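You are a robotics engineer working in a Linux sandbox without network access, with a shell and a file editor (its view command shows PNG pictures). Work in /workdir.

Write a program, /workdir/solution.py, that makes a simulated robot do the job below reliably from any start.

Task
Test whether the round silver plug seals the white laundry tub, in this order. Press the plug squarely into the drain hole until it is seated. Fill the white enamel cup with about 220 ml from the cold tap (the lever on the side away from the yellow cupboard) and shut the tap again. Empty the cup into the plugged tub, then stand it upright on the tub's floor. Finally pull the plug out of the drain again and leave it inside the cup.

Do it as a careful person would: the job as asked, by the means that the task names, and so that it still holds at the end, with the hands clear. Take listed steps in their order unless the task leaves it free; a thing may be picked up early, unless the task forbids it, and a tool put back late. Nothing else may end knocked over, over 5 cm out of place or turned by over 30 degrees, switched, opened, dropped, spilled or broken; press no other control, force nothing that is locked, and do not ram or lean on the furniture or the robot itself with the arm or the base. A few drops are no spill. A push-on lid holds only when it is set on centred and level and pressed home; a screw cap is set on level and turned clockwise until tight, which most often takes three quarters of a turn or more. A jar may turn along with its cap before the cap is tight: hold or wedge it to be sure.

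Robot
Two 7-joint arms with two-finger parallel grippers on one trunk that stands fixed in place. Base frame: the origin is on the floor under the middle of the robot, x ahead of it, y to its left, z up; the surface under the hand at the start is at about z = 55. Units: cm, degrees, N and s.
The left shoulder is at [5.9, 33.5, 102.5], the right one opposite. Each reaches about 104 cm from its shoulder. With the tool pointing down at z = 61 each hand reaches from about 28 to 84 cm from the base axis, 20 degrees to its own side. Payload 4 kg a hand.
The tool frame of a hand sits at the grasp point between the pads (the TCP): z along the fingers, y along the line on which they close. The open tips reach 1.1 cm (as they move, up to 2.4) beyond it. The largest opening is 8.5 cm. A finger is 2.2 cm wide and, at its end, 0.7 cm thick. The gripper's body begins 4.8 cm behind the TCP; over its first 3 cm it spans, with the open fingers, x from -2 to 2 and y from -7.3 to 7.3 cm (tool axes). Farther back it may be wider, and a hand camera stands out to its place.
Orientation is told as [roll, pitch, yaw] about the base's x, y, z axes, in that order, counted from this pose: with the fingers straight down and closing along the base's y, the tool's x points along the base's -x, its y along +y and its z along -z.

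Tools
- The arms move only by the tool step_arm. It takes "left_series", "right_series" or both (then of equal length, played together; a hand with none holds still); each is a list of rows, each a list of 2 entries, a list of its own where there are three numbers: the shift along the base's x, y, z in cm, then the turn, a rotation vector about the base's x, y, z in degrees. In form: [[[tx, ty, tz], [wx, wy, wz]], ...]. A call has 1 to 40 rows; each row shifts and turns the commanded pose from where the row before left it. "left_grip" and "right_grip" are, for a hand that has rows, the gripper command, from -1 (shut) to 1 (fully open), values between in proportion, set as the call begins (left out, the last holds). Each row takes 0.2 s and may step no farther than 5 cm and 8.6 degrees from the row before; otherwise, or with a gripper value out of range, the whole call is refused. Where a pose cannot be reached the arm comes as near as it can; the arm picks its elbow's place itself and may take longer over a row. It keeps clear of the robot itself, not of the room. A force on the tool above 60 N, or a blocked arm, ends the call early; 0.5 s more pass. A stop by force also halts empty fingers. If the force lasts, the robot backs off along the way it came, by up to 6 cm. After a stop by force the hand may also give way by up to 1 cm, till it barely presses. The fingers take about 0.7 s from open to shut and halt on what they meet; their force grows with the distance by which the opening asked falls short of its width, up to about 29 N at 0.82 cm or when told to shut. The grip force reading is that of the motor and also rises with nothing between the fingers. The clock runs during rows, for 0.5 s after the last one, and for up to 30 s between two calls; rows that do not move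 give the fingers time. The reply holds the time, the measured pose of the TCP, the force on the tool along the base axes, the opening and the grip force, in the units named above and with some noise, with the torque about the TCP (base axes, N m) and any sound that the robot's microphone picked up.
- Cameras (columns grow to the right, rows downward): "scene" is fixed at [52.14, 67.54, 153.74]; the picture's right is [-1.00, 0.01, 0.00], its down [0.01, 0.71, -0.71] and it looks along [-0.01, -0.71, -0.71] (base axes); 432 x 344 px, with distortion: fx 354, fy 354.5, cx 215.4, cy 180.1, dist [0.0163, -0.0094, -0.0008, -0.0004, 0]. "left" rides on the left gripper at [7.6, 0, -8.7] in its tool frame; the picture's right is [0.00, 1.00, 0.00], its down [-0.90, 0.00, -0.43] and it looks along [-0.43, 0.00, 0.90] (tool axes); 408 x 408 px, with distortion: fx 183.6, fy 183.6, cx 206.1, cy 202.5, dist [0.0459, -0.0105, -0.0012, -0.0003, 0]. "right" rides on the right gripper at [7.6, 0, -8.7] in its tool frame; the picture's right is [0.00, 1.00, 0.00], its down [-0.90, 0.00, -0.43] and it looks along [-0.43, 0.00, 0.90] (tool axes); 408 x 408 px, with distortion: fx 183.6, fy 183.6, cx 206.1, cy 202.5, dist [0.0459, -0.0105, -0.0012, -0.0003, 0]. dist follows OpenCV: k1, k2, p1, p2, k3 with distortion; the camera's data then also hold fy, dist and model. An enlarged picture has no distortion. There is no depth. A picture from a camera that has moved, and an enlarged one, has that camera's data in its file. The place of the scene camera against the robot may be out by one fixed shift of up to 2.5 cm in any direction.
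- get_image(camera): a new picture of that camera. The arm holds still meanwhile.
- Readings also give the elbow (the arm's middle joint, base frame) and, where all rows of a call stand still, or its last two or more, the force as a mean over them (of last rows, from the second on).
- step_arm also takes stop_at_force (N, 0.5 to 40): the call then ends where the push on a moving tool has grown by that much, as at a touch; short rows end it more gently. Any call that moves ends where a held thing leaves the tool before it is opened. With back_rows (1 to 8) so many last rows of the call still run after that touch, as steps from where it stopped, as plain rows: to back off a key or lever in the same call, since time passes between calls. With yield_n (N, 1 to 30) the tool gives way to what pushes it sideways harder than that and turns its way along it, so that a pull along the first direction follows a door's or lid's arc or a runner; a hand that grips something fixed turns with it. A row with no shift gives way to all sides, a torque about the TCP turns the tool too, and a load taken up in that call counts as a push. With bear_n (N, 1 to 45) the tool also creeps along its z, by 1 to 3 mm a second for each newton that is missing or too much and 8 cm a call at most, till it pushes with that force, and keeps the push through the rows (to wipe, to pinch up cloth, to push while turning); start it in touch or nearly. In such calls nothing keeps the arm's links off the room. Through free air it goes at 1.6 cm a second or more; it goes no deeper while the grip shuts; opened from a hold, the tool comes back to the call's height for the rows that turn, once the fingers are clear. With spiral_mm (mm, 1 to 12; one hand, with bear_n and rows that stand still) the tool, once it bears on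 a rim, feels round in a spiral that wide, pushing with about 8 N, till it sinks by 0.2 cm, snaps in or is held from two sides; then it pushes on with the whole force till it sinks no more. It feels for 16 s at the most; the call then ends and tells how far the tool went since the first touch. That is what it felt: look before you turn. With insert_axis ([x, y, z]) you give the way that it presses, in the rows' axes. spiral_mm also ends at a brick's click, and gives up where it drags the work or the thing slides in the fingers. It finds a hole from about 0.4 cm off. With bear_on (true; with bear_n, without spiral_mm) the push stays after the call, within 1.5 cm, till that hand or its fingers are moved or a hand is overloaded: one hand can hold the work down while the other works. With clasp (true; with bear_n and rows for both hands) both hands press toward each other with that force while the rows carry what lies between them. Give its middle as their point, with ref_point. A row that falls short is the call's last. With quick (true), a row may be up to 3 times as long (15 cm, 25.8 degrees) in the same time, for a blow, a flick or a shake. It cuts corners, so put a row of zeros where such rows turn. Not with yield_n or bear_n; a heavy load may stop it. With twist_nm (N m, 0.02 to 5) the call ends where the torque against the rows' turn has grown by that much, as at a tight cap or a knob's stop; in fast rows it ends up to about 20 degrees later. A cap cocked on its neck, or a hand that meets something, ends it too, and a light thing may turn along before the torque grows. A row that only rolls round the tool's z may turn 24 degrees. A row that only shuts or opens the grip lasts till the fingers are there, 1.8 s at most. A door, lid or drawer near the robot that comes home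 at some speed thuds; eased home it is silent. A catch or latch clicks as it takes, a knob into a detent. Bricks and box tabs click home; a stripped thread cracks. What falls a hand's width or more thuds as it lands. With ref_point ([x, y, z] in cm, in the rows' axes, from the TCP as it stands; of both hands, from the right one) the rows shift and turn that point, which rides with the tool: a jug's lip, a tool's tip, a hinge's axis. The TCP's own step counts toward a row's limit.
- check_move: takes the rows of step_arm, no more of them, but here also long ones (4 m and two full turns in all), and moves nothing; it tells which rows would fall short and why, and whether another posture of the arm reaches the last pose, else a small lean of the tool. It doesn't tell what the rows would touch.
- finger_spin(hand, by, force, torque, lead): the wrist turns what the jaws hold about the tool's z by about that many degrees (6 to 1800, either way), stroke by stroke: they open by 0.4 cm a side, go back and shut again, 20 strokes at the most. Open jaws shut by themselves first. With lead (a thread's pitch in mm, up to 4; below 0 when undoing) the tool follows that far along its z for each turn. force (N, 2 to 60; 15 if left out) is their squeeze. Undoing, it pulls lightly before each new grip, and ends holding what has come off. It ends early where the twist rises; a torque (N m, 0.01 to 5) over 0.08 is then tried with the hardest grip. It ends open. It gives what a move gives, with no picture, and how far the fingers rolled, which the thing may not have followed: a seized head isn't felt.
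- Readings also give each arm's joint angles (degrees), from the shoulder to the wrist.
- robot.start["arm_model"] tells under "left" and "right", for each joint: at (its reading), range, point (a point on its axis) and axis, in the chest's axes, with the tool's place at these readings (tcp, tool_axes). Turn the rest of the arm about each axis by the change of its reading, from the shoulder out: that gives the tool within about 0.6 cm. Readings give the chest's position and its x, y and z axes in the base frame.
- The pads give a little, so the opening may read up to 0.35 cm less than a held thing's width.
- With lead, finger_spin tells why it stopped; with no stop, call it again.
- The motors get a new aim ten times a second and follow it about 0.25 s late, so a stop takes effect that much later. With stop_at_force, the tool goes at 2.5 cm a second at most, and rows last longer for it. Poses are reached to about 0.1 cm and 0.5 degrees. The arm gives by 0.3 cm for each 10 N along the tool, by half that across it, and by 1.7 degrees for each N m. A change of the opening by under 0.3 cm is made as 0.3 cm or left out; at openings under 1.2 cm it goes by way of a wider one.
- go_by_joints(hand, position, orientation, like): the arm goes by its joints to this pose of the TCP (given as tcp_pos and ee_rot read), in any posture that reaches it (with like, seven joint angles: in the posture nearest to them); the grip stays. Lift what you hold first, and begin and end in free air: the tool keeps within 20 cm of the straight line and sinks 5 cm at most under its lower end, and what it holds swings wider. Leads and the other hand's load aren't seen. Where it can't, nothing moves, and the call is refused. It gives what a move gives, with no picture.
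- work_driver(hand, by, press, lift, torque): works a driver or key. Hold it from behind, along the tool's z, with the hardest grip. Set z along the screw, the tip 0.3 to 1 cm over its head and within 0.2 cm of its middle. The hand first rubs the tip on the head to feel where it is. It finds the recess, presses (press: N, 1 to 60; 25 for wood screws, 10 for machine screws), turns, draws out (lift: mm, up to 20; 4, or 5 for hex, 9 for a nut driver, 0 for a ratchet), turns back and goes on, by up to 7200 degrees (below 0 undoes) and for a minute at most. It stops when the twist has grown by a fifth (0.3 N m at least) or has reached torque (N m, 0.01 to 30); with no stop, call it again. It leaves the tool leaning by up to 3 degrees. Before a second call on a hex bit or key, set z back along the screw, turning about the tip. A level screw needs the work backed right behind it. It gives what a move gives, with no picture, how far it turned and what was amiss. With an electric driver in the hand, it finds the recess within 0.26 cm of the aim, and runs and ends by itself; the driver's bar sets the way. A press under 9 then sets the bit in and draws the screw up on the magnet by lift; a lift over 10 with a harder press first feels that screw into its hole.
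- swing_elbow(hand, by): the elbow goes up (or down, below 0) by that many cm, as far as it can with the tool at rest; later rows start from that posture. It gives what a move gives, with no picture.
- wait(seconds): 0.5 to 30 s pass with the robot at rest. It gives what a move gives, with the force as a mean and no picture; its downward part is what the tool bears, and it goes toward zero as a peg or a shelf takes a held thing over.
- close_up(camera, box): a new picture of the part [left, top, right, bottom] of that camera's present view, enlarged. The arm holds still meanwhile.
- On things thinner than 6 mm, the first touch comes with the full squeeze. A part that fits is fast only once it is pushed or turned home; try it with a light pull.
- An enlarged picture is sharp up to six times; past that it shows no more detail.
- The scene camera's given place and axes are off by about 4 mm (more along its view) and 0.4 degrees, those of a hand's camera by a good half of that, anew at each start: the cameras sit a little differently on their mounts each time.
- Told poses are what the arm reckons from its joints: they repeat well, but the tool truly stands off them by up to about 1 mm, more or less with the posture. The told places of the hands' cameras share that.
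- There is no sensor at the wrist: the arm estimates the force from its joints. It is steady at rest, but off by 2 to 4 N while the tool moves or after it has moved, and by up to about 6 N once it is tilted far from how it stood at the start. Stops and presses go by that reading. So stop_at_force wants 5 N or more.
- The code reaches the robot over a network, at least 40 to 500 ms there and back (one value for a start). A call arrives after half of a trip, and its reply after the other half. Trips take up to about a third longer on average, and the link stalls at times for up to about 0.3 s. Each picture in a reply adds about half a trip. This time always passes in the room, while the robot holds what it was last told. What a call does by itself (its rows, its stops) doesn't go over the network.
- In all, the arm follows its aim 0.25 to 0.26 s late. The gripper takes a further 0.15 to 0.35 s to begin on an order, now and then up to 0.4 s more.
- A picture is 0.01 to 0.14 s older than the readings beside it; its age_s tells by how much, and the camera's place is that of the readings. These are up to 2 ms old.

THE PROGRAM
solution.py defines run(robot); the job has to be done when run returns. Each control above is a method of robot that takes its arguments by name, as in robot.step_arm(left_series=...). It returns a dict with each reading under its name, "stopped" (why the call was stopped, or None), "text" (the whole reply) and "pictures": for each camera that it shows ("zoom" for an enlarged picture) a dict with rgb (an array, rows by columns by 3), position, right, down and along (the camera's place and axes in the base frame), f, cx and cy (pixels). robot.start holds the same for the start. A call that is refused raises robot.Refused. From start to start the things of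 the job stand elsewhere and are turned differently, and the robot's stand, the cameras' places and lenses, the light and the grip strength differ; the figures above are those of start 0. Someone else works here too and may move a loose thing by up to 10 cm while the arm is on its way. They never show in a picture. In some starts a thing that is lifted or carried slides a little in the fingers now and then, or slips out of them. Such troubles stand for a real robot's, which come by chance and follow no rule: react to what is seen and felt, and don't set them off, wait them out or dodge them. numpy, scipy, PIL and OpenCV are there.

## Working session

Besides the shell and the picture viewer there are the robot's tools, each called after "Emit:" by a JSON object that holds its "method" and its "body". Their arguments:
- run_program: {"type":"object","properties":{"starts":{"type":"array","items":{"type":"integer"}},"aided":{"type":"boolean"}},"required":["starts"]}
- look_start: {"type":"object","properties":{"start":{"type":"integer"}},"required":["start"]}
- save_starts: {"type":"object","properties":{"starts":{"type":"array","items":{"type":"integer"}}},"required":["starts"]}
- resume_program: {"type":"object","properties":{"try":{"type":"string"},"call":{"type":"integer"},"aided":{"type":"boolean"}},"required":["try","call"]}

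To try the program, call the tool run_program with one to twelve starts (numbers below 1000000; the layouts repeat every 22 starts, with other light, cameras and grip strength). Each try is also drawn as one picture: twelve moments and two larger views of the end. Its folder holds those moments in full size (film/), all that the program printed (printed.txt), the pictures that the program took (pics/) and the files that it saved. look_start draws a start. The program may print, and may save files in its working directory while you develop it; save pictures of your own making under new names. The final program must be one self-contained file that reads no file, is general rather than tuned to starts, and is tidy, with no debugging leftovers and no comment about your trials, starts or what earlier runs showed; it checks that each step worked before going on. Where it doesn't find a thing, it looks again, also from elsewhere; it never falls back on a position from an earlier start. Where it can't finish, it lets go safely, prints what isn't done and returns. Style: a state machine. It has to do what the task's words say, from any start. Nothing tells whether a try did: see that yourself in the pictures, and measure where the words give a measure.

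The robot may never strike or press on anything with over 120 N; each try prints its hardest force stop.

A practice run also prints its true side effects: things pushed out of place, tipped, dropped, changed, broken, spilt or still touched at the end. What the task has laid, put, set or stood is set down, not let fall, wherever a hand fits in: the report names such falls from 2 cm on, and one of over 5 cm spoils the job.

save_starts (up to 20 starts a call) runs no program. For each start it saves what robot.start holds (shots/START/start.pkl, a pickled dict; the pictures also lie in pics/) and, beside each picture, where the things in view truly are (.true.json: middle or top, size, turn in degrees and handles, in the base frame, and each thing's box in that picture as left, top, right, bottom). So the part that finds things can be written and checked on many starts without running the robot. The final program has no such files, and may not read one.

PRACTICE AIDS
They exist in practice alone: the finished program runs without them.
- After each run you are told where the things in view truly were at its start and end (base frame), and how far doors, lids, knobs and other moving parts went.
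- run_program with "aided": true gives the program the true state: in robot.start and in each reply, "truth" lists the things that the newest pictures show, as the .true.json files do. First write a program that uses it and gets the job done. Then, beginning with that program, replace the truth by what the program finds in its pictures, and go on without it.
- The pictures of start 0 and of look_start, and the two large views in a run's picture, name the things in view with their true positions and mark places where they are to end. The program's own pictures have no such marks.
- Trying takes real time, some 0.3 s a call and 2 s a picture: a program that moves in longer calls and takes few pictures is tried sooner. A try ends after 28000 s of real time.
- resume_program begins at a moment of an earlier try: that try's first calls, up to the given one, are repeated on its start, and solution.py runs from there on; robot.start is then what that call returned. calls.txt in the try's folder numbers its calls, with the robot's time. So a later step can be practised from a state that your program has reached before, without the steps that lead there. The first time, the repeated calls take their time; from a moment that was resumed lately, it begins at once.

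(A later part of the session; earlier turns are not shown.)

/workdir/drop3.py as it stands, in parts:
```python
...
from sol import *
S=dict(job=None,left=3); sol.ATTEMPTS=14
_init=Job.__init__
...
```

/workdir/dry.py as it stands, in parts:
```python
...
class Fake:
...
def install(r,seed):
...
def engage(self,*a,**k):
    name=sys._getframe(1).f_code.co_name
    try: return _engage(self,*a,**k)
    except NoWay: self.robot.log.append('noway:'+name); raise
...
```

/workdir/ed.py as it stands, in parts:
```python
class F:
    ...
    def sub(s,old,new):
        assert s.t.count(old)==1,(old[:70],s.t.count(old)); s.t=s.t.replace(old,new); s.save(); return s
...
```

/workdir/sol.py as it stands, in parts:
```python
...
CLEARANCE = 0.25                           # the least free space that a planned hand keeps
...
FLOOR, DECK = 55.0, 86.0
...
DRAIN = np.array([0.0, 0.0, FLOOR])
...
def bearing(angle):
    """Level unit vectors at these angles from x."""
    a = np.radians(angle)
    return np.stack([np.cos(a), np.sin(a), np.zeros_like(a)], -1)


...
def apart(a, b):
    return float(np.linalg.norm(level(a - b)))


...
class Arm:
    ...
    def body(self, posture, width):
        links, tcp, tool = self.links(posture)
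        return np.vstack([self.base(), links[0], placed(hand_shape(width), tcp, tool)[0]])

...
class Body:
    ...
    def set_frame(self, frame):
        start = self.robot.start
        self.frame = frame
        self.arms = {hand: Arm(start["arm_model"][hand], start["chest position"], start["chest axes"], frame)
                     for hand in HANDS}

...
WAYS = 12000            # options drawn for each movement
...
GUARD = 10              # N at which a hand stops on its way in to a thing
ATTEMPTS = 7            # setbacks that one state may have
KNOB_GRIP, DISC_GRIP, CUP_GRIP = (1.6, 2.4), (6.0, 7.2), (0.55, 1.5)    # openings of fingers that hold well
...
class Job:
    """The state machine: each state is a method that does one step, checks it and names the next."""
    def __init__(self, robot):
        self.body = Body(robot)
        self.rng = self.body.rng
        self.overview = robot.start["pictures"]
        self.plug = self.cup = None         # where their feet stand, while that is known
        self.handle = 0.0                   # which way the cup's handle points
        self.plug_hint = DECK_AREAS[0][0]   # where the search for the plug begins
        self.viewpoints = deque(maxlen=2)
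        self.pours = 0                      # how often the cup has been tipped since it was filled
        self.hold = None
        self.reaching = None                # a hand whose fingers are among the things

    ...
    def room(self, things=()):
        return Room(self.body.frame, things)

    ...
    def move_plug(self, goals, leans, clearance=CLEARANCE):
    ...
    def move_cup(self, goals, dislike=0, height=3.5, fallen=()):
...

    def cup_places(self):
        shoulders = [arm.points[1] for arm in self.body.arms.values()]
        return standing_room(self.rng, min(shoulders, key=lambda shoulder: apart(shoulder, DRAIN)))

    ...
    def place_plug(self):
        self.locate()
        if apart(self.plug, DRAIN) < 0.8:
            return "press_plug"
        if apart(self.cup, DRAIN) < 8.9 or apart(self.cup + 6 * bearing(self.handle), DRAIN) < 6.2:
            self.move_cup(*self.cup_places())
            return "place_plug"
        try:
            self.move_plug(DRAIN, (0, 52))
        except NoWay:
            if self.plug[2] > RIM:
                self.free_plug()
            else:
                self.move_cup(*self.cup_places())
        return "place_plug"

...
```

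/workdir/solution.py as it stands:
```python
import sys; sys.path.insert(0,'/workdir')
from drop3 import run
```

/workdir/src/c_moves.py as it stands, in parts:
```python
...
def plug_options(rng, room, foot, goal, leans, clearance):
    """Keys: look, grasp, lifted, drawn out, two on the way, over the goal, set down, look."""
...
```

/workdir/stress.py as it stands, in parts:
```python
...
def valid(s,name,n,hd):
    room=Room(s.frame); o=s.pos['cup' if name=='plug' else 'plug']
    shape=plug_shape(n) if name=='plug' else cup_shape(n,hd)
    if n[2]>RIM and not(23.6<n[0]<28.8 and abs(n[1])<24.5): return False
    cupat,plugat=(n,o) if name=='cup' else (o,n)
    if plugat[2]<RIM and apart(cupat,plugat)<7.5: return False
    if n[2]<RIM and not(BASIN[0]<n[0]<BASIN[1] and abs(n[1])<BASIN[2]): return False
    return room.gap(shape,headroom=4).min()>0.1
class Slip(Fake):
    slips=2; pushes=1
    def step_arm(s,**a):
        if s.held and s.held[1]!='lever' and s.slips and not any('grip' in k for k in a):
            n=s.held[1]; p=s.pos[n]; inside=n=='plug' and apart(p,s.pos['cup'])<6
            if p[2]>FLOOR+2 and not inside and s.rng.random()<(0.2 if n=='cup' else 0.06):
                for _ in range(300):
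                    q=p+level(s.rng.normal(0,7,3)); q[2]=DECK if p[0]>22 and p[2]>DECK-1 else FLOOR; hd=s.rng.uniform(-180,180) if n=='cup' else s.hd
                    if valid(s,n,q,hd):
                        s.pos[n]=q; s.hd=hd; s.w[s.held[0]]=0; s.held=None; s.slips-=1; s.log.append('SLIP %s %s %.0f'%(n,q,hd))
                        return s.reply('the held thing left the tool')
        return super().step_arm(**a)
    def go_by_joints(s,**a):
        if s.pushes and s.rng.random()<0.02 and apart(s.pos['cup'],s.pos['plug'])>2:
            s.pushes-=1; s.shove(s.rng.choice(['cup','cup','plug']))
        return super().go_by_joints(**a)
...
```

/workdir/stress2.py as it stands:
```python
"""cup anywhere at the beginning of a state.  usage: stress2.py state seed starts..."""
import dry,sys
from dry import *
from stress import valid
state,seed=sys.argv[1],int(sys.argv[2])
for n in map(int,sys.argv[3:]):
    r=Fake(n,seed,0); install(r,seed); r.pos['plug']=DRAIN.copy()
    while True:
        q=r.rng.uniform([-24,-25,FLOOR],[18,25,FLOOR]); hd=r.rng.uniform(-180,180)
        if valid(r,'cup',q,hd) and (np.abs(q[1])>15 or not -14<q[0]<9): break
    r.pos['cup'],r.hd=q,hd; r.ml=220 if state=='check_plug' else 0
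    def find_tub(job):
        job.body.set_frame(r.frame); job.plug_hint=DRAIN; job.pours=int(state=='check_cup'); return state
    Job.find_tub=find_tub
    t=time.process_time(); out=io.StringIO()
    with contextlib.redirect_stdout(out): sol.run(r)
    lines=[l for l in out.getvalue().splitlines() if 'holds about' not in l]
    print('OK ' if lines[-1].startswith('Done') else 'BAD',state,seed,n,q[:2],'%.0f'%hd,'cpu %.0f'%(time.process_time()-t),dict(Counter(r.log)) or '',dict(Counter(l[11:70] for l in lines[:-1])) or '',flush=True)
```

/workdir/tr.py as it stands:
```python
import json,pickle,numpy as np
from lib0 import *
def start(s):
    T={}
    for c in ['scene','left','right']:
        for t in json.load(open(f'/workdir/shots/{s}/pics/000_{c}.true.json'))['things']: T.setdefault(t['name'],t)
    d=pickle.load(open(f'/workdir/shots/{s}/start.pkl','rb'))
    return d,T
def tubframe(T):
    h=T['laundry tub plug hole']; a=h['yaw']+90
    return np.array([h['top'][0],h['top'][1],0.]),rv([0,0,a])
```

Emit:
{"method": "run_program", "body": {"starts": [160,161,162,163,164,165,166,167,168,169,170,171], "aided": true}}

```text
start 160: the program ran to its end; ended at 431 s after 187 calls; force stops 0; side effects: none; picture: runs/048_start160/film.png
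truly, at the start (base frame, cm): plug middle [78.0, 19.0, 87.3], turned 169.0 degrees; laundry tub plug hole top [64.6, -6.2, 55.0], turned -45.0 degrees; mixing cup middle [49.5, -14.1, 59.0], turned 145.0 degrees; laundry tub middle [66.8, -3.9, 43.0], turned -45.0 degrees; laundry tub inside top [62.4, -8.3, 55.0], turned -45.0 degrees
truly, at the end (base frame, cm): plug middle [52.1, -13.3, 56.7], turned -165.0 degrees; laundry tub plug hole top [64.6, -6.2, 55.0], turned -45.0 degrees; mixing cup middle [50.8, -12.3, 59.0], turned 140.0 degrees; laundry tub middle [66.8, -3.9, 43.0], turned -45.0 degrees; laundry tub inside top [62.4, -8.3, 55.0], turned -45.0 degrees
truly, parts that move: tap spout turns from 0 (shut) to 60 (open) degrees: 0 at the start, 0 to 0 on the way, 0 at the end; hot tap turns from 0 (shut) to 85 (open) degrees: 0 at the start, 0 to 0 on the way, 0 at the end; cold tap turns from 0 (shut) to 85 (open) degrees: -0 at the start, -0 to -0 on the way, -0 at the end; bucket handle turns from 93 (shut) to -93 (open) degrees: 93 at the start, 93 to 93 on the way, 93 at the end
Setback in stow_plug: the right hand did not get through: the held thing left the tool.
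Setback in stow_plug: the right hand did not get through: the held thing left the tool.
Setback in stow_plug: the plug had fallen over.
Setback in stow_plug: the left hand did not get through: the held thing left the tool.
Done: the plug lies in the cup, which stands upright in the tub.

start 161: the program ran to its end; ended at 1593 s after 645 calls; force stops 0; side effects: none; picture: runs/048_start161/film.png
truly, at the start (base frame, cm): plug middle [80.5, 26.3, 87.3], turned 21.0 degrees; laundry tub plug hole top [68.1, -2.6, 55.0], turned -45.0 degrees; mixing cup middle [71.1, -23.9, 59.0], turned -162.0 degrees; laundry tub middle [70.3, -0.4, 43.0], turned -45.0 degrees; laundry tub inside top [66.0, -4.7, 55.0], turned -45.0 degrees
truly, at the end (base frame, cm): plug middle [77.9, 2.5, 56.3], turned -145.0 degrees; laundry tub plug hole top [68.1, -2.6, 55.0], turned -45.0 degrees; mixing cup middle [52.5, -1.2, 59.0], turned -87.0 degrees; laundry tub middle [70.3, -0.4, 43.0], turned -45.0 degrees; laundry tub inside top [66.0, -4.7, 55.0], turned -45.0 degrees
truly, parts that move: tap spout turns from 0 (shut) to 60 (open) degrees: 0 at the start, 0 to 0 on the way, 0 at the end; hot tap turns from 0 (shut) to 85 (open) degrees: 0 at the start, 0 to 0 on the way, 0 at the end; cold tap turns from 0 (shut) to 85 (open) degrees: -0 at the start, -0 to -0 on the way, -0 at the end
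Setback in stow_plug: the right hand did not get through: the held thing left the tool.
Setback in stow_plug: the left hand did not get through: the held thing left the tool.
Setback in stow_plug: the right hand did not get through: the held thing left the tool.
Not done: leave the plug in the cup, with the hands clear.

start 162: the program ran to its end; ended at 408 s after 175 calls; force stops 0; side effects: none; picture: runs/048_start162/film.png
truly, at the start (base frame, cm): plug middle [73.5, 22.8, 87.3], turned -33.0 degrees; laundry tub plug hole top [64.6, -6.2, 55.0], turned -45.0 degrees; mixing cup middle [64.6, -16.8, 59.0], turned 39.0 degrees; laundry tub middle [66.8, -3.9, 43.0], turned -45.0 degrees; laundry tub inside top [62.4, -8.3, 55.0], turned -45.0 degrees
truly, at the end (base frame, cm): plug middle [60.2, -19.9, 56.7], turned -82.0 degrees; laundry tub plug hole top [64.6, -6.2, 55.0], turned -45.0 degrees; mixing cup middle [61.4, -20.7, 59.0], turned -33.0 degrees; laundry tub middle [66.8, -3.9, 43.0], turned -45.0 degrees; laundry tub inside top [62.4, -8.3, 55.0], turned -45.0 degrees
truly, parts that move: tap spout turns from 0 (shut) to 60 (open) degrees: 0 at the start, 0 to 0 on the way, 0 at the end; cold tap turns from 0 (shut) to 85 (open) degrees: -0 at the start, -0 to -0 on the way, -0 at the end; hot tap turns from 0 (shut) to 85 (open) degrees: 0 at the start, 0 to 0 on the way, 0 at the end
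Setback in place_plug: the fingers missed the plug.
Setback in stow_plug: the right hand did not get through: stopped in row 8 (right hand): the held thing left the tool; the commanded pose is now the measured one.
Setback in stow_plug: the right hand did not get through: the held thing left the tool.
Setback in stow_plug: the right hand did not get through: the held thing left the tool.
Setback in stow_plug: the right hand did not get through: stopped in row 7 (right hand): the held thing left the tool; the commanded pose is now the measured one.
Setback in stow_plug: the right hand did not get through: the held thing left the tool.
Done: the plug lies in the cup, which stands upright in the tub.

start 163: the program ran to its end; ended at 309 s after 129 calls; force stops 0; side effects: none; picture: runs/048_start163/film.png
truly, at the start (base frame, cm): plug middle [72.4, 20.1, 87.3], turned 125.0 degrees; laundry tub plug hole top [64.6, -6.2, 55.0], turned -45.0 degrees; mixing cup middle [73.3, -5.0, 59.0], turned -93.0 degrees; laundry tub middle [66.8, -3.9, 43.0], turned -45.0 degrees; laundry tub inside top [62.4, -8.3, 55.0], turned -45.0 degrees
truly, at the end (base frame, cm): plug middle [63.2, -21.2, 56.7], turned 150.0 degrees; laundry tub plug hole top [64.6, -6.2, 55.0], turned -45.0 degrees; mixing cup middle [61.8, -21.8, 59.0], turned -157.0 degrees; laundry tub middle [66.8, -3.9, 43.0], turned -45.0 degrees; laundry tub inside top [62.4, -8.3, 55.0], turned -45.0 degrees
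truly, parts that move: tap spout turns from 0 (shut) to 60 (open) degrees: 0 at the start, 0 to 0 on the way, 0 at the end; hot tap turns from 0 (shut) to 85 (open) degrees: 0 at the start, 0 to 0 on the way, 0 at the end; cold tap turns from 0 (shut) to 85 (open) degrees: -0 at the start, -0 to -0 on the way, -0 at the end
Setback in stow_plug: the right hand did not get through: the held thing left the tool.
Setback in stow_plug: the right hand did not get through: the held thing left the tool.
Setback in stow_plug: the right hand did not get through: the held thing left the tool.
Done: the plug lies in the cup, which stands upright in the tub.

start 164: the program ran to its end; ended at 1403 s after 638 calls; force stops 0; side effects: none; picture: runs/048_start164/film.png
truly, at the start (base frame, cm): plug middle [78.0, 21.0, 87.3], turned -47.0 degrees; laundry tub plug hole top [71.6, -6.2, 55.0], turned -45.0 degrees; mixing cup middle [66.3, -28.2, 59.0], turned 74.0 degrees; laundry tub middle [73.9, -3.9, 43.0], turned -45.0 degrees; laundry tub inside top [69.5, -8.3, 55.0], turned -45.0 degrees
truly, at the end (base frame, cm): plug middle [74.9, 0.9, 56.3], turned -57.0 degrees; laundry tub plug hole top [71.6, -6.2, 55.0], turned -45.0 degrees; mixing cup middle [59.8, -15.2, 59.0], turned 147.0 degrees; laundry tub middle [73.9, -3.9, 43.0], turned -45.0 degrees; laundry tub inside top [69.5, -8.3, 55.0], turned -45.0 degrees
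truly, parts that move: hot tap turns from 0 (shut) to 85 (open) degrees: 0 at the start, 0 to 0 on the way, 0 at the end; tap spout turns from 0 (shut) to 60 (open) degrees: 0 at the start, 0 to 0 on the way, 0 at the end; cold tap turns from 0 (shut) to 85 (open) degrees: -0 at the start, -0 to -0 on the way, -0 at the end
Setback in stow_plug: the fingers missed the plug.
Setback in stow_plug: the right hand did not get through: the held thing left the tool.
Setback in stow_plug: the right hand did not get through: the held thing left the tool.
Not done: leave the plug in the cup, with the hands clear.

start 165: the program ran to its end; ended at 1570 s after 671 calls; force stops 0; side effects: none; picture: runs/048_start165/film.png
truly, at the start (base frame, cm): plug middle [65.9, 27.6, 87.3], turned 175.0 degrees; laundry tub plug hole top [64.6, -6.2, 55.0], turned -45.0 degrees; mixing cup middle [53.4, -21.5, 59.0], turned -47.0 degrees; laundry tub middle [66.8, -3.9, 43.0], turned -45.0 degrees; laundry tub inside top [62.4, -8.3, 55.0], turned -45.0 degrees; tap spout middle [78.3, 7.6, 113.0], turned to 0.0 degrees (shut 0.0, open 60.0); hot tap middle [79.3, 17.6, 93.1], turned to 0.0 degrees (shut 0.0, open 85.0)
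truly, at the end (base frame, cm): plug middle [79.2, -10.7, 56.3], turned -129.0 degrees; laundry tub plug hole top [64.6, -6.2, 55.0], turned -45.0 degrees; mixing cup middle [64.0, -19.8, 59.0], turned -20.0 degrees; laundry tub middle [66.8, -3.9, 43.0], turned -45.0 degrees; laundry tub inside top [62.4, -8.3, 55.0], turned -45.0 degrees
truly, parts that move: tap spout turns from 0 (shut) to 60 (open) degrees: 0 at the start, 0 to 0 on the way, 0 at the end; hot tap turns from 0 (shut) to 85 (open) degrees: 0 at the start, 0 to 0 on the way, 0 at the end; cold tap turns from 0 (shut) to 85 (open) degrees: -0 at the start, -0 to -0 on the way, -0 at the end
Setback in stow_plug: the right hand did not get through: the held thing left the tool.
Setback in stow_plug: the right hand did not get through: the held thing left the tool.
Setback in stow_plug: the right hand did not get through: the held thing left the tool.
Setback in stow_plug: the plug had fallen over.
Setback in stow_plug: the fingers missed the cup.
Not done: leave the plug in the cup, with the hands clear.

start 166: the program ran to its end; ended at 1511 s after 716 calls; force stops 0; side effects: none; picture: runs/048_start166/film.png
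truly, at the start (base frame, cm): plug middle [77.4, 21.8, 87.3], turned 128.0 degrees; laundry tub plug hole top [64.6, -6.2, 55.0], turned -45.0 degrees; mixing cup middle [51.9, -19.2, 59.0], turned 22.0 degrees; laundry tub middle [66.8, -3.9, 43.0], turned -45.0 degrees; laundry tub inside top [62.4, -8.3, 55.0], turned -45.0 degrees
truly, at the end (base frame, cm): plug middle [74.5, -2.6, 56.3], turned -124.0 degrees; laundry tub plug hole top [64.6, -6.2, 55.0], turned -45.0 degrees; mixing cup middle [58.7, -21.0, 59.0], turned -168.0 degrees; laundry tub middle [66.8, -3.9, 43.0], turned -45.0 degrees; laundry tub inside top [62.4, -8.3, 55.0], turned -45.0 degrees
truly, parts that move: tap spout turns from 0 (shut) to 60 (open) degrees: 0 at the start, 0 to 0 on the way, 0 at the end; cold tap turns from 0 (shut) to 85 (open) degrees: -0 at the start, -0 to -0 on the way, -0 at the end; hot tap turns from 0 (shut) to 85 (open) degrees: 0 at the start, 0 to 0 on the way, 0 at the end
Setback in stow_plug: the right hand did not get through: the held thing left the tool.
Setback in stow_plug: the right hand did not get through: the held thing left the tool.
Setback in stow_plug: the plug was not to be seen.
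Setback in stow_plug: the plug had fallen over.
Not done: leave the plug in the cup, with the hands clear.

start 167: the program ran to its end; ended at 682 s after 342 calls; force stops 0; side effects: none; picture: runs/048_start167/film.png
truly, at the start (base frame, cm): plug middle [87.1, 6.9, 87.3], turned 130.0 degrees; laundry tub plug hole top [61.3, 0.0, 55.0], turned -90.0 degrees; mixing cup middle [63.2, -10.0, 59.0], turned -77.0 degrees; laundry tub middle [64.4, 0.0, 43.0], turned -90.0 degrees; laundry tub inside top [58.3, 0.0, 55.0], turned -90.0 degrees
truly, at the end (base frame, cm): plug middle [48.8, -0.7, 56.7], turned -37.0 degrees; laundry tub plug hole top [61.3, 0.0, 55.0], turned -90.0 degrees; mixing cup middle [48.1, -2.1, 59.0], turned -114.0 degrees; laundry tub middle [64.4, 0.0, 43.0], turned -90.0 degrees; laundry tub inside top [58.3, 0.0, 55.0], turned -90.0 degrees
truly, parts that move: tap spout turns from 0 (shut) to 60 (open) degrees: 0 at the start, 0 to 0 on the way, 0 at the end; hot tap turns from 0 (shut) to 85 (open) degrees: 0 at the start, 0 to 0 on the way, 0 at the end; cold tap turns from 0 (shut) to 85 (open) degrees: -0 at the start, -0 to -0 on the way, -0 at the end
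Setback in stow_plug: the left hand did not get through: the held thing left the tool.
Setback in stow_plug: the fallen plug is not where it was.
Setback in stow_plug: the left hand did not get through: stopped in row 6 (left hand): the held thing left the tool; the commanded pose is now the measured one.
Setback in stow_plug: the plug had fallen over.
Setback in stow_plug: the left hand did not get through: stopped in row 7 (left hand): the held thing left the tool; the commanded pose is now the measured one.
Setback in stow_plug: the left hand did not get through: the held thing left the tool.
Setback in stow_plug: the left hand did not get through: the held thing left the tool.
Done: the plug lies in the cup, which stands upright in the tub.

start 168: the program ran to its end; ended at 793 s after 427 calls; force stops 0; side effects: none; picture: runs/048_start168/film.png
truly, at the start (base frame, cm): plug middle [69.5, 30.5, 87.3], turned -50.0 degrees; laundry tub plug hole top [64.6, -6.2, 55.0], turned -45.0 degrees; mixing cup middle [57.7, -13.2, 59.0], turned -46.0 degrees; laundry tub middle [66.8, -3.9, 43.0], turned -45.0 degrees; laundry tub inside top [62.4, -8.3, 55.0], turned -45.0 degrees
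truly, at the end (base frame, cm): plug middle [58.1, -20.3, 56.7], turned -145.0 degrees; laundry tub plug hole top [64.6, -6.2, 55.0], turned -45.0 degrees; mixing cup middle [58.6, -21.6, 59.0], turned -68.0 degrees; laundry tub middle [66.8, -3.9, 43.0], turned -45.0 degrees; laundry tub inside top [62.4, -8.3, 55.0], turned -45.0 degrees
truly, parts that move: tap spout turns from 0 (shut) to 60 (open) degrees: 0 at the start, 0 to 0 on the way, 0 at the end; cold tap turns from 0 (shut) to 85 (open) degrees: -0 at the start, -0 to -0 on the way, -0 at the end; hot tap turns from 0 (shut) to 85 (open) degrees: 0 at the start, 0 to 0 on the way, 0 at the end
Setback in place_plug: the fingers missed the plug.
Setback in stow_plug: the right hand did not get through: the held thing left the tool.
Setback in stow_plug: the plug had fallen over.
Setback in stow_plug: the fallen plug was out of reach.
Setback in stow_plug: the fallen plug was out of reach.
Setback in stow_plug: the plug had fallen over.
Setback in stow_plug: the plug had fallen over.
Setback in stow_plug: the right hand did not get through: the held thing left the tool.
Setback in stow_plug: the right hand did not get through: the held thing left the tool.
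Setback in stow_plug: the right hand did not get through: stopped in row 7 (right hand): the held thing left the tool; the commanded pose is now the measured one.
Done: the plug lies in the cup, which stands upright in the tub.

start 169: the program ran to its end; ended at 748 s after 356 calls; force stops 0; side effects: none; picture: runs/048_start169/film.png
truly, at the start (base frame, cm): plug middle [72.5, 23.4, 87.3], turned -53.0 degrees; laundry tub plug hole top [64.6, -6.2, 55.0], turned -45.0 degrees; mixing cup middle [70.6, -26.9, 59.0], turned -62.0 degrees; laundry tub middle [66.8, -3.9, 43.0], turned -45.0 degrees; laundry tub inside top [62.4, -8.3, 55.0], turned -45.0 degrees
truly, at the end (base frame, cm): plug middle [51.0, -1.8, 56.7], turned -48.0 degrees; laundry tub plug hole top [64.6, -6.2, 55.0], turned -45.0 degrees; mixing cup middle [50.1, -2.9, 59.0], turned -128.0 degrees; laundry tub middle [66.8, -3.9, 43.0], turned -45.0 degrees; laundry tub inside top [62.4, -8.3, 55.0], turned -45.0 degrees
truly, parts that move: tap spout turns from 0 (shut) to 60 (open) degrees: 0 at the start, 0 to 0 on the way, 0 at the end; hot tap turns from 0 (shut) to 85 (open) degrees: 0 at the start, 0 to 0 on the way, 0 at the end; cold tap turns from 0 (shut) to 85 (open) degrees: -0 at the start, -0 to -0 on the way, -0 at the end
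Setback in place_plug: the fingers missed the plug.
Setback in stow_plug: the right hand did not get through: the held thing left the tool.
Setback in stow_plug: the right hand did not get through: the held thing left the tool.
Setback in stow_plug: the plug had fallen over.
Setback in stow_plug: the plug had fallen over.
Setback in stow_plug: the plug was not to be seen.
Setback in stow_plug: the plug had fallen over.
Setback in stow_plug: the right hand did not get through: the held thing left the tool.
Done: the plug lies in the cup, which stands upright in the tub.

start 170: the program ran to its end; ended at 307 s after 134 calls; force stops 0; side effects: none; picture: runs/048_start170/film.png
truly, at the start (base frame, cm): plug middle [77.0, 14.4, 87.3], turned -135.0 degrees; laundry tub plug hole top [64.6, -6.2, 55.0], turned -45.0 degrees; mixing cup middle [69.4, -26.7, 59.0], turned 82.0 degrees; laundry tub middle [66.8, -3.9, 43.0], turned -45.0 degrees; laundry tub inside top [62.4, -8.3, 55.0], turned -45.0 degrees
truly, at the end (base frame, cm): plug middle [64.5, -20.0, 56.7], turned -102.0 degrees; laundry tub plug hole top [64.6, -6.2, 55.0], turned -45.0 degrees; mixing cup middle [65.9, -20.0, 59.0], turned 2.0 degrees; laundry tub middle [66.8, -3.9, 43.0], turned -45.0 degrees; laundry tub inside top [62.4, -8.3, 55.0], turned -45.0 degrees
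truly, parts that move: hot tap turns from 0 (shut) to 85 (open) degrees: 0 at the start, 0 to 0 on the way, 0 at the end; tap spout turns from 0 (shut) to 60 (open) degrees: 0 at the start, 0 to 0 on the way, 0 at the end; cold tap turns from 0 (shut) to 85 (open) degrees: -0 at the start, -0 to -0 on the way, -0 at the end
Setback in stow_plug: the right hand did not get through: the held thing left the tool.
Setback in stow_plug: the right hand did not get through: the held thing left the tool.
Setback in stow_plug: the right hand did not get through: the held thing left the tool.
Done: the plug lies in the cup, which stands upright in the tub.

start 171: the program ran to its end; ended at 698 s after 335 calls; force stops 0; side effects: none; picture: runs/048_start171/film.png
truly, at the start (base frame, cm): plug middle [72.1, 20.4, 87.3], turned 103.0 degrees; laundry tub plug hole top [64.6, -6.2, 55.0], turned -45.0 degrees; mixing cup middle [81.1, -9.3, 59.0], turned 56.0 degrees; laundry tub middle [66.8, -3.9, 43.0], turned -45.0 degrees; laundry tub inside top [62.4, -8.3, 55.0], turned -45.0 degrees
truly, at the end (base frame, cm): plug middle [65.2, -19.9, 56.7], turned -154.0 degrees; laundry tub plug hole top [64.6, -6.2, 55.0], turned -45.0 degrees; mixing cup middle [66.8, -20.2, 59.0], turned -15.0 degrees; laundry tub middle [66.8, -3.9, 43.0], turned -45.0 degrees; laundry tub inside top [62.4, -8.3, 55.0], turned -45.0 degrees
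truly, parts that move: tap spout turns from 0 (shut) to 60 (open) degrees: 0 at the start, 0 to 0 on the way, 0 at the end; hot tap turns from 0 (shut) to 85 (open) degrees: 0 at the start, 0 to 0 on the way, 0 at the end; cold tap turns from 0 (shut) to 85 (open) degrees: -0 at the start, -0 to -0 on the way, -0 at the end
Setback in stow_plug: the right hand did not get through: the held thing left the tool.
Setback in stow_plug: the plug had fallen over.
Setback in stow_plug: the plug had fallen over.
Setback in stow_plug: the right hand did not get through: the held thing left the tool.
Setback in stow_plug: the right hand did not get through: the held thing left the tool.
Setback in stow_plug: the plug had fallen over.
Setback in stow_plug: the plug had fallen over.
Done: the plug lies in the cup, which stands upright in the tub.
```

```bash
cd /workdir && cp solution_v6.py solution.py; for r in 161 164 165 166; do echo "$r $(grep -c 'NOWAY stow_plug' runs/048_start$r/log.txt) $(grep 'STATE stow_plug' runs/048_start$r/log.txt | tail -1)"; done; grep -h DROP runs/048_start*/log.txt | sed 's/array//; s/cup \[.*n / n /' | cut -c1-110; grep -E "SETBACK|NOWAY|engage (pick|move)|lying plug.*q 0\.[4-9]" runs/048_start168/log.txt | cut -c1-170 | head -40
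```

```text
161 39 STATE stow_plug t1542 #628 ('plug', array([10.32, -3.71, 55.  ]), 0) ('cup', array([-7.76, 12.64, 55.  ]), 0)
164 39 STATE stow_plug t1365 #621 ('plug', array([ 7.05,  2.82, 55.  ]), 0) ('cup', array([-13.95,   1.63,  55.  ]), 0)
165 38 STATE stow_plug t1528 #655 ('plug', array([  7.19, -13.78,  55.  ]), 0) ('cup', array([-10.7,  -8.8,  55. ]), 0)
166 38 STATE stow_plug t1475 #699 ('plug', array([ 9.35, -4.71, 55.  ]), 0) ('cup', array([-11.81,  -5.94,  55.  ]), 0)
DROP at 9.4 from the cup now (([-5.13,  1.46, 55.  ]), np.float64(-218.87900159999998), 0, 70)  n 70 w 0.0
DROP at 7.7 from the cup now (([-2.67, 12.14, 56.7 ]), np.float64(-23.879001599999995), 138, 88)  n 88 w 0.0
DROP at 10.9 from the cup now (([-4.65,  8.04, 55.  ]), np.float64(-202.87900159999998), 0, 164)  n 164 w 0.0
DROP at 6.0 from the cup now (([ 8.5 ,  2.24, 55.  ]), np.float64(-17.200575999999998), 0, 68)  n 68 w 0.0
DROP at 8.3 from the cup now (([-3.61, -2.46, 55.  ]), np.float64(-1.200575999999998), 0, 91)  n 91 w 0.0
DROP at 7.5 from the cup now (([10.32, -3.71, 55.  ]), np.float64(-190.200576), 0, 115)  n 115 w 0.0
DROP at 10.2 from the cup now (([-4.65, -1.67, 55.  ]), np.float64(-116.30819840000001), 0, 99)  n 99 w 0.0
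DROP at 9.4 from the cup now (([-4.79, -1.53, 55.  ]), np.float64(-108.30819840000001), 0, 119)  n 119 w 0.0
DROP at 9.2 from the cup now (([-5.64, -1.53, 55.  ]), np.float64(-129.3081984), 0, 151)  n 151 w 0.0
DROP at 8.0 from the cup now (([-5.9 , -4.82, 55.  ]), np.float64(47.808), 0, 69)  n 69 w 0.0
DROP at 7.6 from the cup now (([ 8.7 ,  4.04, 55.  ]), np.float64(90.80799999999999), 0, 86)  n 86 w 0.0
DROP at 8.3 from the cup now (([ 4.25,  6.39, 55.  ]), np.float64(107.80799999999999), 0, 105)  n 105 w 0.0
DROP at 9.9 from the cup now (([-1.  ,  7.51, 55.  ]), np.float64(-88.120576), 0, 98)  n 98 w 0.0
DROP at 5.7 from the cup now (([ 7.05,  2.82, 55.  ]), np.float64(-102.120576), 0, 116)  n 116 w 0.0
DROP at 6.7 from the cup now (([ 4.25,  2.34, 55.  ]), np.float64(133.9136384), 0, 76)  n 76 w 0.0
DROP at 6.1 from the cup now (([ 3.9 ,  6.94, 55.  ]), np.float64(-202.0863616), 0, 94)  n 94 w 0.0
DROP at 8.0 from the cup now (([-4.45,  4.97, 56.7 ]), np.float64(-44.0863616), 140, 112)  n 112 w 0.0
DROP at 9.4 from the cup now (([-3.69, -1.37, 55.  ]), np.float64(70.31206399999999), 0, 76)  n 76 w 0.0
DROP at 8.0 from the cup now (([-0.45,  3.75, 56.7 ]), np.float64(-152.687936), 140, 94)  n 94 w 0.0
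DROP at 7.0 from the cup now (([ 6.86,  8.66, 56.7 ]), np.float64(-86.4528), 139, 80)  n 80 w 0.0
DROP at 9.7 from the cup now (([-5.39,  3.45, 55.  ]), np.float64(-33.4528), 0, 298)  n 298 w 0.0
DROP at 9.0 from the cup now (([-5.79,  3.04, 55.  ]), np.float64(-34.4528), 0, 315)  n 315 w 0.0
DROP at 8.1 from the cup now (([-1.95,  1.48, 56.7 ]), np.float64(90.6495744), 139, 89)  n 89 w 0.0
DROP at 9.3 from the cup now (([-8.32,  0.25, 55.  ]), np.float64(-189.3504256), 0, 370)  n 370 w 0.0
DROP at 6.1 from the cup now (([ 0.97,  4.22, 55.  ]), np.float64(-206.3504256), 0, 388)  n 388 w 0.0
DROP at 10.1 from the cup now (([-3.81, -3.07, 55.  ]), np.float64(-99.0729984), 0, 88)  n 88 w 0.0
DROP at 6.5 from the cup now (([-4.16, -3.7 , 56.3 ]), np.float64(-3.072998400000003), 180, 105)  n 105 w 0.0
DROP at 9.3 from the cup now (([-8.18,  4.29, 55.  ]), np.float64(-88.0729984), 0, 332)  n 332 w 0.0
DROP at 7.2 from the cup now (([ 3.37,  5.14, 55.  ]), np.float64(-175.8134144), 0, 73)  n 73 w 0.0
DROP at 9.0 from the cup now (([-4.45, -3.44, 55.  ]), np.float64(-167.8134144), 0, 92)  n 92 w 0.0
DROP at 8.6 from the cup now (([-4.59, -3.44, 55.  ]), np.float64(-151.8134144), 0, 110)  n 110 w 0.0
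DROP at 7.2 from the cup now (([ 5.8 , -1.15, 56.7 ]), np.float64(-14.335974399999998), 140, 69)  n 69 w 0.0
DROP at 8.0 from the cup now (([-4.54, -3.92, 55.  ]), np.float64(-191.3359744), 0, 189)  n 189 w 0.0
DROP at 7.7 from the cup now (([ 7.99, -2.36, 56.7 ]), np.float64(75.6640256), 138, 206)  n 206 w 0.0
  engage move_plug left #23 cpu 4.7 key [28.88 22.02 89.75 17.48 13.89  0.  ] q [ 10.  43.  -4.  52.  16.  82. 103.]
SETBACK place_plug the fingers missed the plug #27
  engage move_plug left #39 cpu 6.2 key [ 27.76  14.05  89.7  -38.56  20.41   0.  ] q [ 37.  41.  51.  71. 147. -62.   4.]
  engage move_cup right #65 cpu 4.8 key [ -7.3    3.97  66.41 132.08   2.59 180.  ] q [ 16.  59. -18.  77.  19.  49. 139.]
SETBACK stow_plug the right hand did not get through: the held thing left the tool #89
  lying plug #124 [-2.5   1.78 47.22] q 0.41 true [-1.95  1.48 56.7 ] -114 139 
  engage pick_up right #131 cpu 3.7 key [  -0.82    3.96   62.42 -127.02   26.72    4.09] q [ 30.  86. -43.  36.  65.  88.  35.]
SETBACK stow_plug the plug had fallen over #141
  lying plug #177 [  9.66 -15.71 -40.77] q 0.47 true [ 10.32 -16.62  56.7 ] -82 140 
  NOWAY pick_up
  NOWAY pick_up
  engage move_cup right #182 cpu 4.5 key [-14.73   0.34  66.44 171.8    4.28   0.  ] q [ 14.  54. -11.  88.  15.  44.   6.]
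SETBACK stow_plug the fallen plug was out of reach #194
  lying plug #228 [  9.86 -15.71 -68.62] q 0.51 true [ 10.32 -16.62  56.7 ] -82 140 
  NOWAY pick_up
  NOWAY pick_up
  engage move_cup right #234 cpu 4.5 key [-10.39  -4.71  66.42 106.41   3.02   0.  ] q [ 28.  60.  25.  77. -31.  52. -22.]
SETBACK stow_plug the fallen plug was out of reach #246
  lying plug #281 [  9.71 -15.61 -93.64] q 0.49 true [ 10.32 -16.62  56.7 ] -82 140 
  NOWAY pick_up
  engage pick_up right #290 cpu 0.7 key [  8.14 -14.99  62.73 -28.6   18.36  87.59] q [ 33.  80.  51.  50. 115. -52. -60.]
  lying plug #291 [  9.98 -15.69 -94.21] q 0.61 true [ 10.32 -16.62  56.7 ] -82 140 
SETBACK stow_plug the plug had fallen over #299
  lying plug #335 [ -2.04   8.8  -81.59] q 0.64 true [-1.55  8.06 56.7 ] -90 140 
  engage pick_up right #342 cpu 1.6 key [-2.16  5.85 62.31 86.74 29.19 -8.13] q [ 26.  80.  36.  49. -61.  83. -30.]
  lying plug #343 [ -3.21   8.53 -84.22] q 0.42 true [-1.55  8.06 56.7 ] -90 140 
SETBACK stow_plug the plug had fallen over #352
SETBACK stow_plug the right hand did not get through: the held thing left the tool #370
SETBACK stow_plug the right hand did not get through: the held thing left the tool #388
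SETBACK stow_plug the right hand did not get through: stopped in row 7 (right hand): the held thing left the tool; the commanded pose is now the measured one #402
```

```bash
cd /workdir && python3 - <<'E'
from ed import F
f=F('src/e_job.py')
f.sub('''ATTEMPTS = 7            #''','''ATTEMPTS = 10           #''')
f.sub('''        self.hold = None
        self.reaching = None                #''','''        self.plugs_turn = False             # whether the plug was the last thing moved to make room
        self.hold = None
        self.reaching = None                #''')
f.sub('''    def cup_places(self):
''','''    def make_room(self):
        """Takes the plug, if it is out of the drain, and the cup by turns to where upright fingers reach them."""
        goals, dislike = self.cup_places()
        self.plugs_turn = not self.plugs_turn and apart(self.plug, DRAIN) > 1.5
        if self.plugs_turn:
            with suppress(NoWay):
                return self.move_plug(self.rng.choice(goals[dislike <= np.percentile(dislike, 35)], WAYS), (0, 52))
        return self.move_cup(goals, dislike)

    def cup_places(self):
''')
f.sub('''        except NoWay:
            self.move_cup(*self.cup_places())
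            return "stow_plug"
''','''        except NoWay:
            self.make_room()
            return "stow_plug"
''')
E
python3 build.py; awk 'length>120' sol.py
python3 - <<'E'
s=open('/workdir/stress2.py').read()
s=s.replace("""    r.pos['cup'],r.hd=q,hd;""","""    if state=='stow_plug' and n%3: q=DRAIN+r.rng.uniform(11.5,16)*bearing(r.rng.uniform(90,270)+r.frame.angle*-1)
    r.pos['cup'],r.hd=q,hd
    while True:
        p=r.rng.uniform([-24,-25,FLOOR],[18,25,FLOOR])
        if valid(r,'plug',p,hd): break
    r.pos['plug']=p; r.pos['cup']=q;""").replace("q[:2],'%.0f'%hd","'cup',q[:2],'%.0f'%hd,'plug',p[:2]").replace("state=='check_cup'","state=='stow_plug'")
s=s.replace("    Job.find_tub=find_tub","    Job.find_tub=find_tub; Job.place_cup=lambda job:'done'")
open('/workdir/stress3.py','w').write(s)
E
S="0 1 2 3 4 5 6 7 8 9 10 11 12 13 14 15 16 17 18 19 20 21"
(timeout 560 sh -c "python3 stress3.py stow_plug 1 $S" > d1.txt 2>&1 & timeout 560 sh -c "python3 stress3.py place_plug 2 $S" > d2.txt 2>&1; wait); cat d1.txt d2.txt | cut -c1-220
```

```text
OK  stow_plug 1 0 cup [-15.5   1.4] -79 plug [7.7 2.6] cpu 2  
OK  stow_plug 1 1 cup [-0.7 12.4] -157 plug [13.3 -6. ] cpu 5 {'noway:stow_plug': 1} 
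OK  stow_plug 1 2 cup [6.1 9.8] -60 plug [-18.4 -14.4] cpu 3  
OK  stow_plug 1 3 cup [-18.1  10.4] -40 plug [-19.2   1.8] cpu 2  
OK  stow_plug 1 4 cup [-9.2 10.8] 9 plug [9.  4.3] cpu 3  
OK  stow_plug 1 5 cup [-10.6  -8.7] -122 plug [ 4.  -0.2] cpu 3  
OK  stow_plug 1 6 cup [-14.  15.] -34 plug [-9.   8.7] cpu 6 {'noway:stow_plug': 1} 
OK  stow_plug 1 7 cup [-4.1 11.7] -18 plug [10.  3.] cpu 3  
OK  stow_plug 1 8 cup [-7.5 13.6] -17 plug [-10.5 -11.7] cpu 2  
OK  stow_plug 1 9 cup [-12.2  16.3] 22 plug [-12.6 -11.1] cpu 2  
BAD stow_plug 1 10 cup [-9.4 -7.9] -139 plug [ 13.4 -19.5] cpu 79 {'noway:stow_plug': 27, 'noway:move_plug': 15} 
OK  stow_plug 1 11 cup [-3.4 13.3] -66 plug [4.9 4.4] cpu 3  
OK  stow_plug 1 12 cup [-15.3  -8.6] 142 plug [-3.5 -9.6] cpu 2  
OK  stow_plug 1 13 cup [ -6.3 -10.6] 38 plug [-3.   2.5] cpu 3  
OK  stow_plug 1 14 cup [-9.6 -9.4] 8 plug [-11.7  10.5] cpu 2  
OK  stow_plug 1 15 cup [11.4  6.2] 55 plug [ 3.1 -9.5] cpu 3  
OK  stow_plug 1 16 cup [-4.5 14.4] 148 plug [-15.  -14.9] cpu 2  
OK  stow_plug 1 17 cup [-13.6   3.4] 110 plug [ 13.5 -11.2] cpu 7 {'noway:stow_plug': 1} 
OK  stow_plug 1 18 cup [10.2  1.4] -76 plug [ 1.2 -0.8] cpu 3  
OK  stow_plug 1 19 cup [-8.7  8.2] -83 plug [-11.9 -19.4] cpu 2  
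OK  stow_plug 1 20 cup [-11.2  -8.4] -4 plug [-7.2 18.7] cpu 3  
OK  stow_plug 1 21 cup [ -6.  -16.6] -114 plug [-0.8 17.6] cpu 3  
OK  place_plug 2 0 cup [ -3.3 -17.4] 38 plug [-10.1  -5.1] cpu 4  
OK  place_plug 2 1 cup [-15.6 -17.2] -102 plug [-19.3   3.8] cpu 4  
OK  place_plug 2 2 cup [-17.6   9.6] -63 plug [-16.8  19.8] cpu 4  
OK  place_plug 2 3 cup [-18.7  -7.4] 0 plug [-11.4  21.1] cpu 7  
OK  place_plug 2 4 cup [ -1.  -15.7] 43 plug [ 5.6 -6.1] cpu 5  
OK  place_plug 2 5 cup [  4.2 -15.3] 109 plug [-17.6  -5.9] cpu 8  
OK  place_plug 2 6 cup [  3.4 -15.2] 93 plug [-3.3  7.4] cpu 5  
OK  place_plug 2 7 cup [-19.8   8.7] 61 plug [-16.   21.1] cpu 4  
OK  place_plug 2 8 cup [10.7 -2.3] -26 plug [-0.  -7.6] cpu 5  
OK  place_plug 2 9 cup [ 3.6 16.3] 133 plug [-20.4  -0.1] cpu 4  
OK  place_plug 2 10 cup [ 12.4 -15.1] -48 plug [-15.9 -13.1] cpu 4  
OK  place_plug 2 11 cup [-14.    7.7] 70 plug [-14.4  -6.6] cpu 7  
OK  place_plug 2 12 cup [-12.  17.] -40 plug [ -5.9 -21.7] cpu 3  
OK  place_plug 2 13 cup [11.6 -2.1] -129 plug [-10.3  20.6] cpu 4  
OK  place_plug 2 14 cup [ 10.9 -19.6] -163 plug [ 1.4 -8.2] cpu 4  
OK  place_plug 2 15 cup [ 12.3 -10.5] 106 plug [-19.1   9.1] cpu 5  {'press_plug: the plug is not seated.': 1}
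OK  place_plug 2 16 cup [-16.4 -14.8] -38 plug [-17.8  -3.8] cpu 4  
OK  place_plug 2 17 cup [9.5 1.1] 18 plug [-15.2   2.7] cpu 5  
OK  place_plug 2 18 cup [-17.5  -0.9] 109 plug [-8.  -3.8] cpu 4  
OK  place_plug 2 19 cup [-1.3 16. ] -86 plug [ 10.4 -18.5] cpu 4  {'press_plug: the plug is not seated.': 1}
OK  place_plug 2 20 cup [13.7 -4.3] -155 plug [-6.3 -0.3] cpu 5  
OK  place_plug 2 21 cup [-13.1  15. ] 51 plug [  4.1 -13.2] cpu 3  
```

```bash
cd /workdir && cat > g9.py <<'E'
"""where on the floor can the plug be fetched from"""
import dry,sys
from dry import *
for n in map(int,sys.argv[1:]):
    print('layout',n)
    for x in (14.8,10,4,-20.8):
        row=[]
        for y in (21.3,16,8,0,-8,-16,-21.3):
            res='X'
            for tag,leans in (('.',(0,52)),('s',(45,75))):
                r=Fake(n,1,0); install(r,1); job=Job(r); job.body.set_frame(r.frame)
                p=np.array([x,y,FLOOR])
                try:
                    o=plug_options(job.rng,job.room(),p,DRAIN,leans,CLEARANCE); job.body.engage(o,[],[]); res=tag; break
                except NoWay: pass
            row.append(res)
        print('  x %5.1f'%x,*row,flush=True)
E
(timeout 560 python3 g9.py 10 1 0 > d1.txt 2>&1 & timeout 560 python3 g9.py 7 18 21 > d2.txt 2>&1; wait); paste d1.txt d2.txt
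```

```text
layout 10	layout 7
  x  14.8 . . . . . X X	  x  14.8 . . . . . . X
  x  10.0 . . . . . . .	  x  10.0 . . . . . . .
  x   4.0 . . . . . . .	  x   4.0 . . . . . . .
  x -20.8 . . . . . . .	  x -20.8 . . . . . . .
layout 1	layout 18
  x  14.8 . . . . . . .	  x  14.8 . . . . . . .
  x  10.0 . . . . . . .	  x  10.0 . . . . . . .
  x   4.0 . . . . . . .	  x   4.0 . . . . . . .
  x -20.8 . . . . . . .	  x -20.8 . . . . . . .
layout 0	layout 21
  x  14.8 . . . . . . .	  x  14.8 . . . . . . .
  x  10.0 . . . . . . .	  x  10.0 . . . . . . .
  x   4.0 . . . . . . .	  x   4.0 . . . . . . .
  x -20.8 . . . . . . .	  x -20.8 . . . . . . .
```

```bash
cd /workdir && cp sol.py solution_v7.py && sed -i 's/sol.ATTEMPTS=14/sol.ATTEMPTS=12/' drop3.py && printf "import sys; sys.path.insert(0,'/workdir')\nfrom drop3 import run\n" > solution.py && sed -i "s/(0.2 if n=='cup' else 0.06)/(0.12 if n=='cup' else 0.2)/; s/normal(0,7,3)/normal(0,9,3)/; s/slips=2;/slips=4;/" stress.py && (timeout 570 python3 stress.py 5 0 1 2 3 4 5 6 7 8 9 10 > d1.txt 2>&1 & timeout 570 python3 stress.py 5 11 12 13 14 15 16 17 18 19 20 21 > d2.txt 2>&1; wait); cat d1.txt d2.txt | cut -c1-3 | sort | uniq -c; grep -hE "BAD|noway|Error" d1.txt d2.txt | cut -c1-330
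```

```text
      1 BAD
     21 OK 
BAD 5 10 cpu 35 t 173 {'SLIP plug [27.6  8.4 86. ] 28': 1, 'SLIP plug [25.6  8.1 86. ] 28': 1, 'MOVE cup [-15.7 -18.6  55. ]': 1, 'SLIP plug [25.7 -8.7 86. ] 28': 1, 'noway:move_plug': 31, 'SLIP plug [ 28.7 -18.   86. ] 28': 1} {'place_plug: the plug did not touch down where it should.': 1, 'place_plug: there is no room for the 
OK  5 20 cpu 53 t 645 {'SLIP plug [-9.6  2.3 55. ] 146': 1, 'SLIP plug [-17.7   8.7  55. ] 146': 1, 'SLIP plug [-8.8 10.4 55. ] 146': 1, 'SLIP cup [11.9 -9.6 55. ] -172': 1, 'MOVE plug [ 4.6 -4.4 55. ]': 1, 'noway:move_plug': 1} {'place_plug: the plug did not touch down where it should.': 1, 'check_plug: the plug has not stayed 
```

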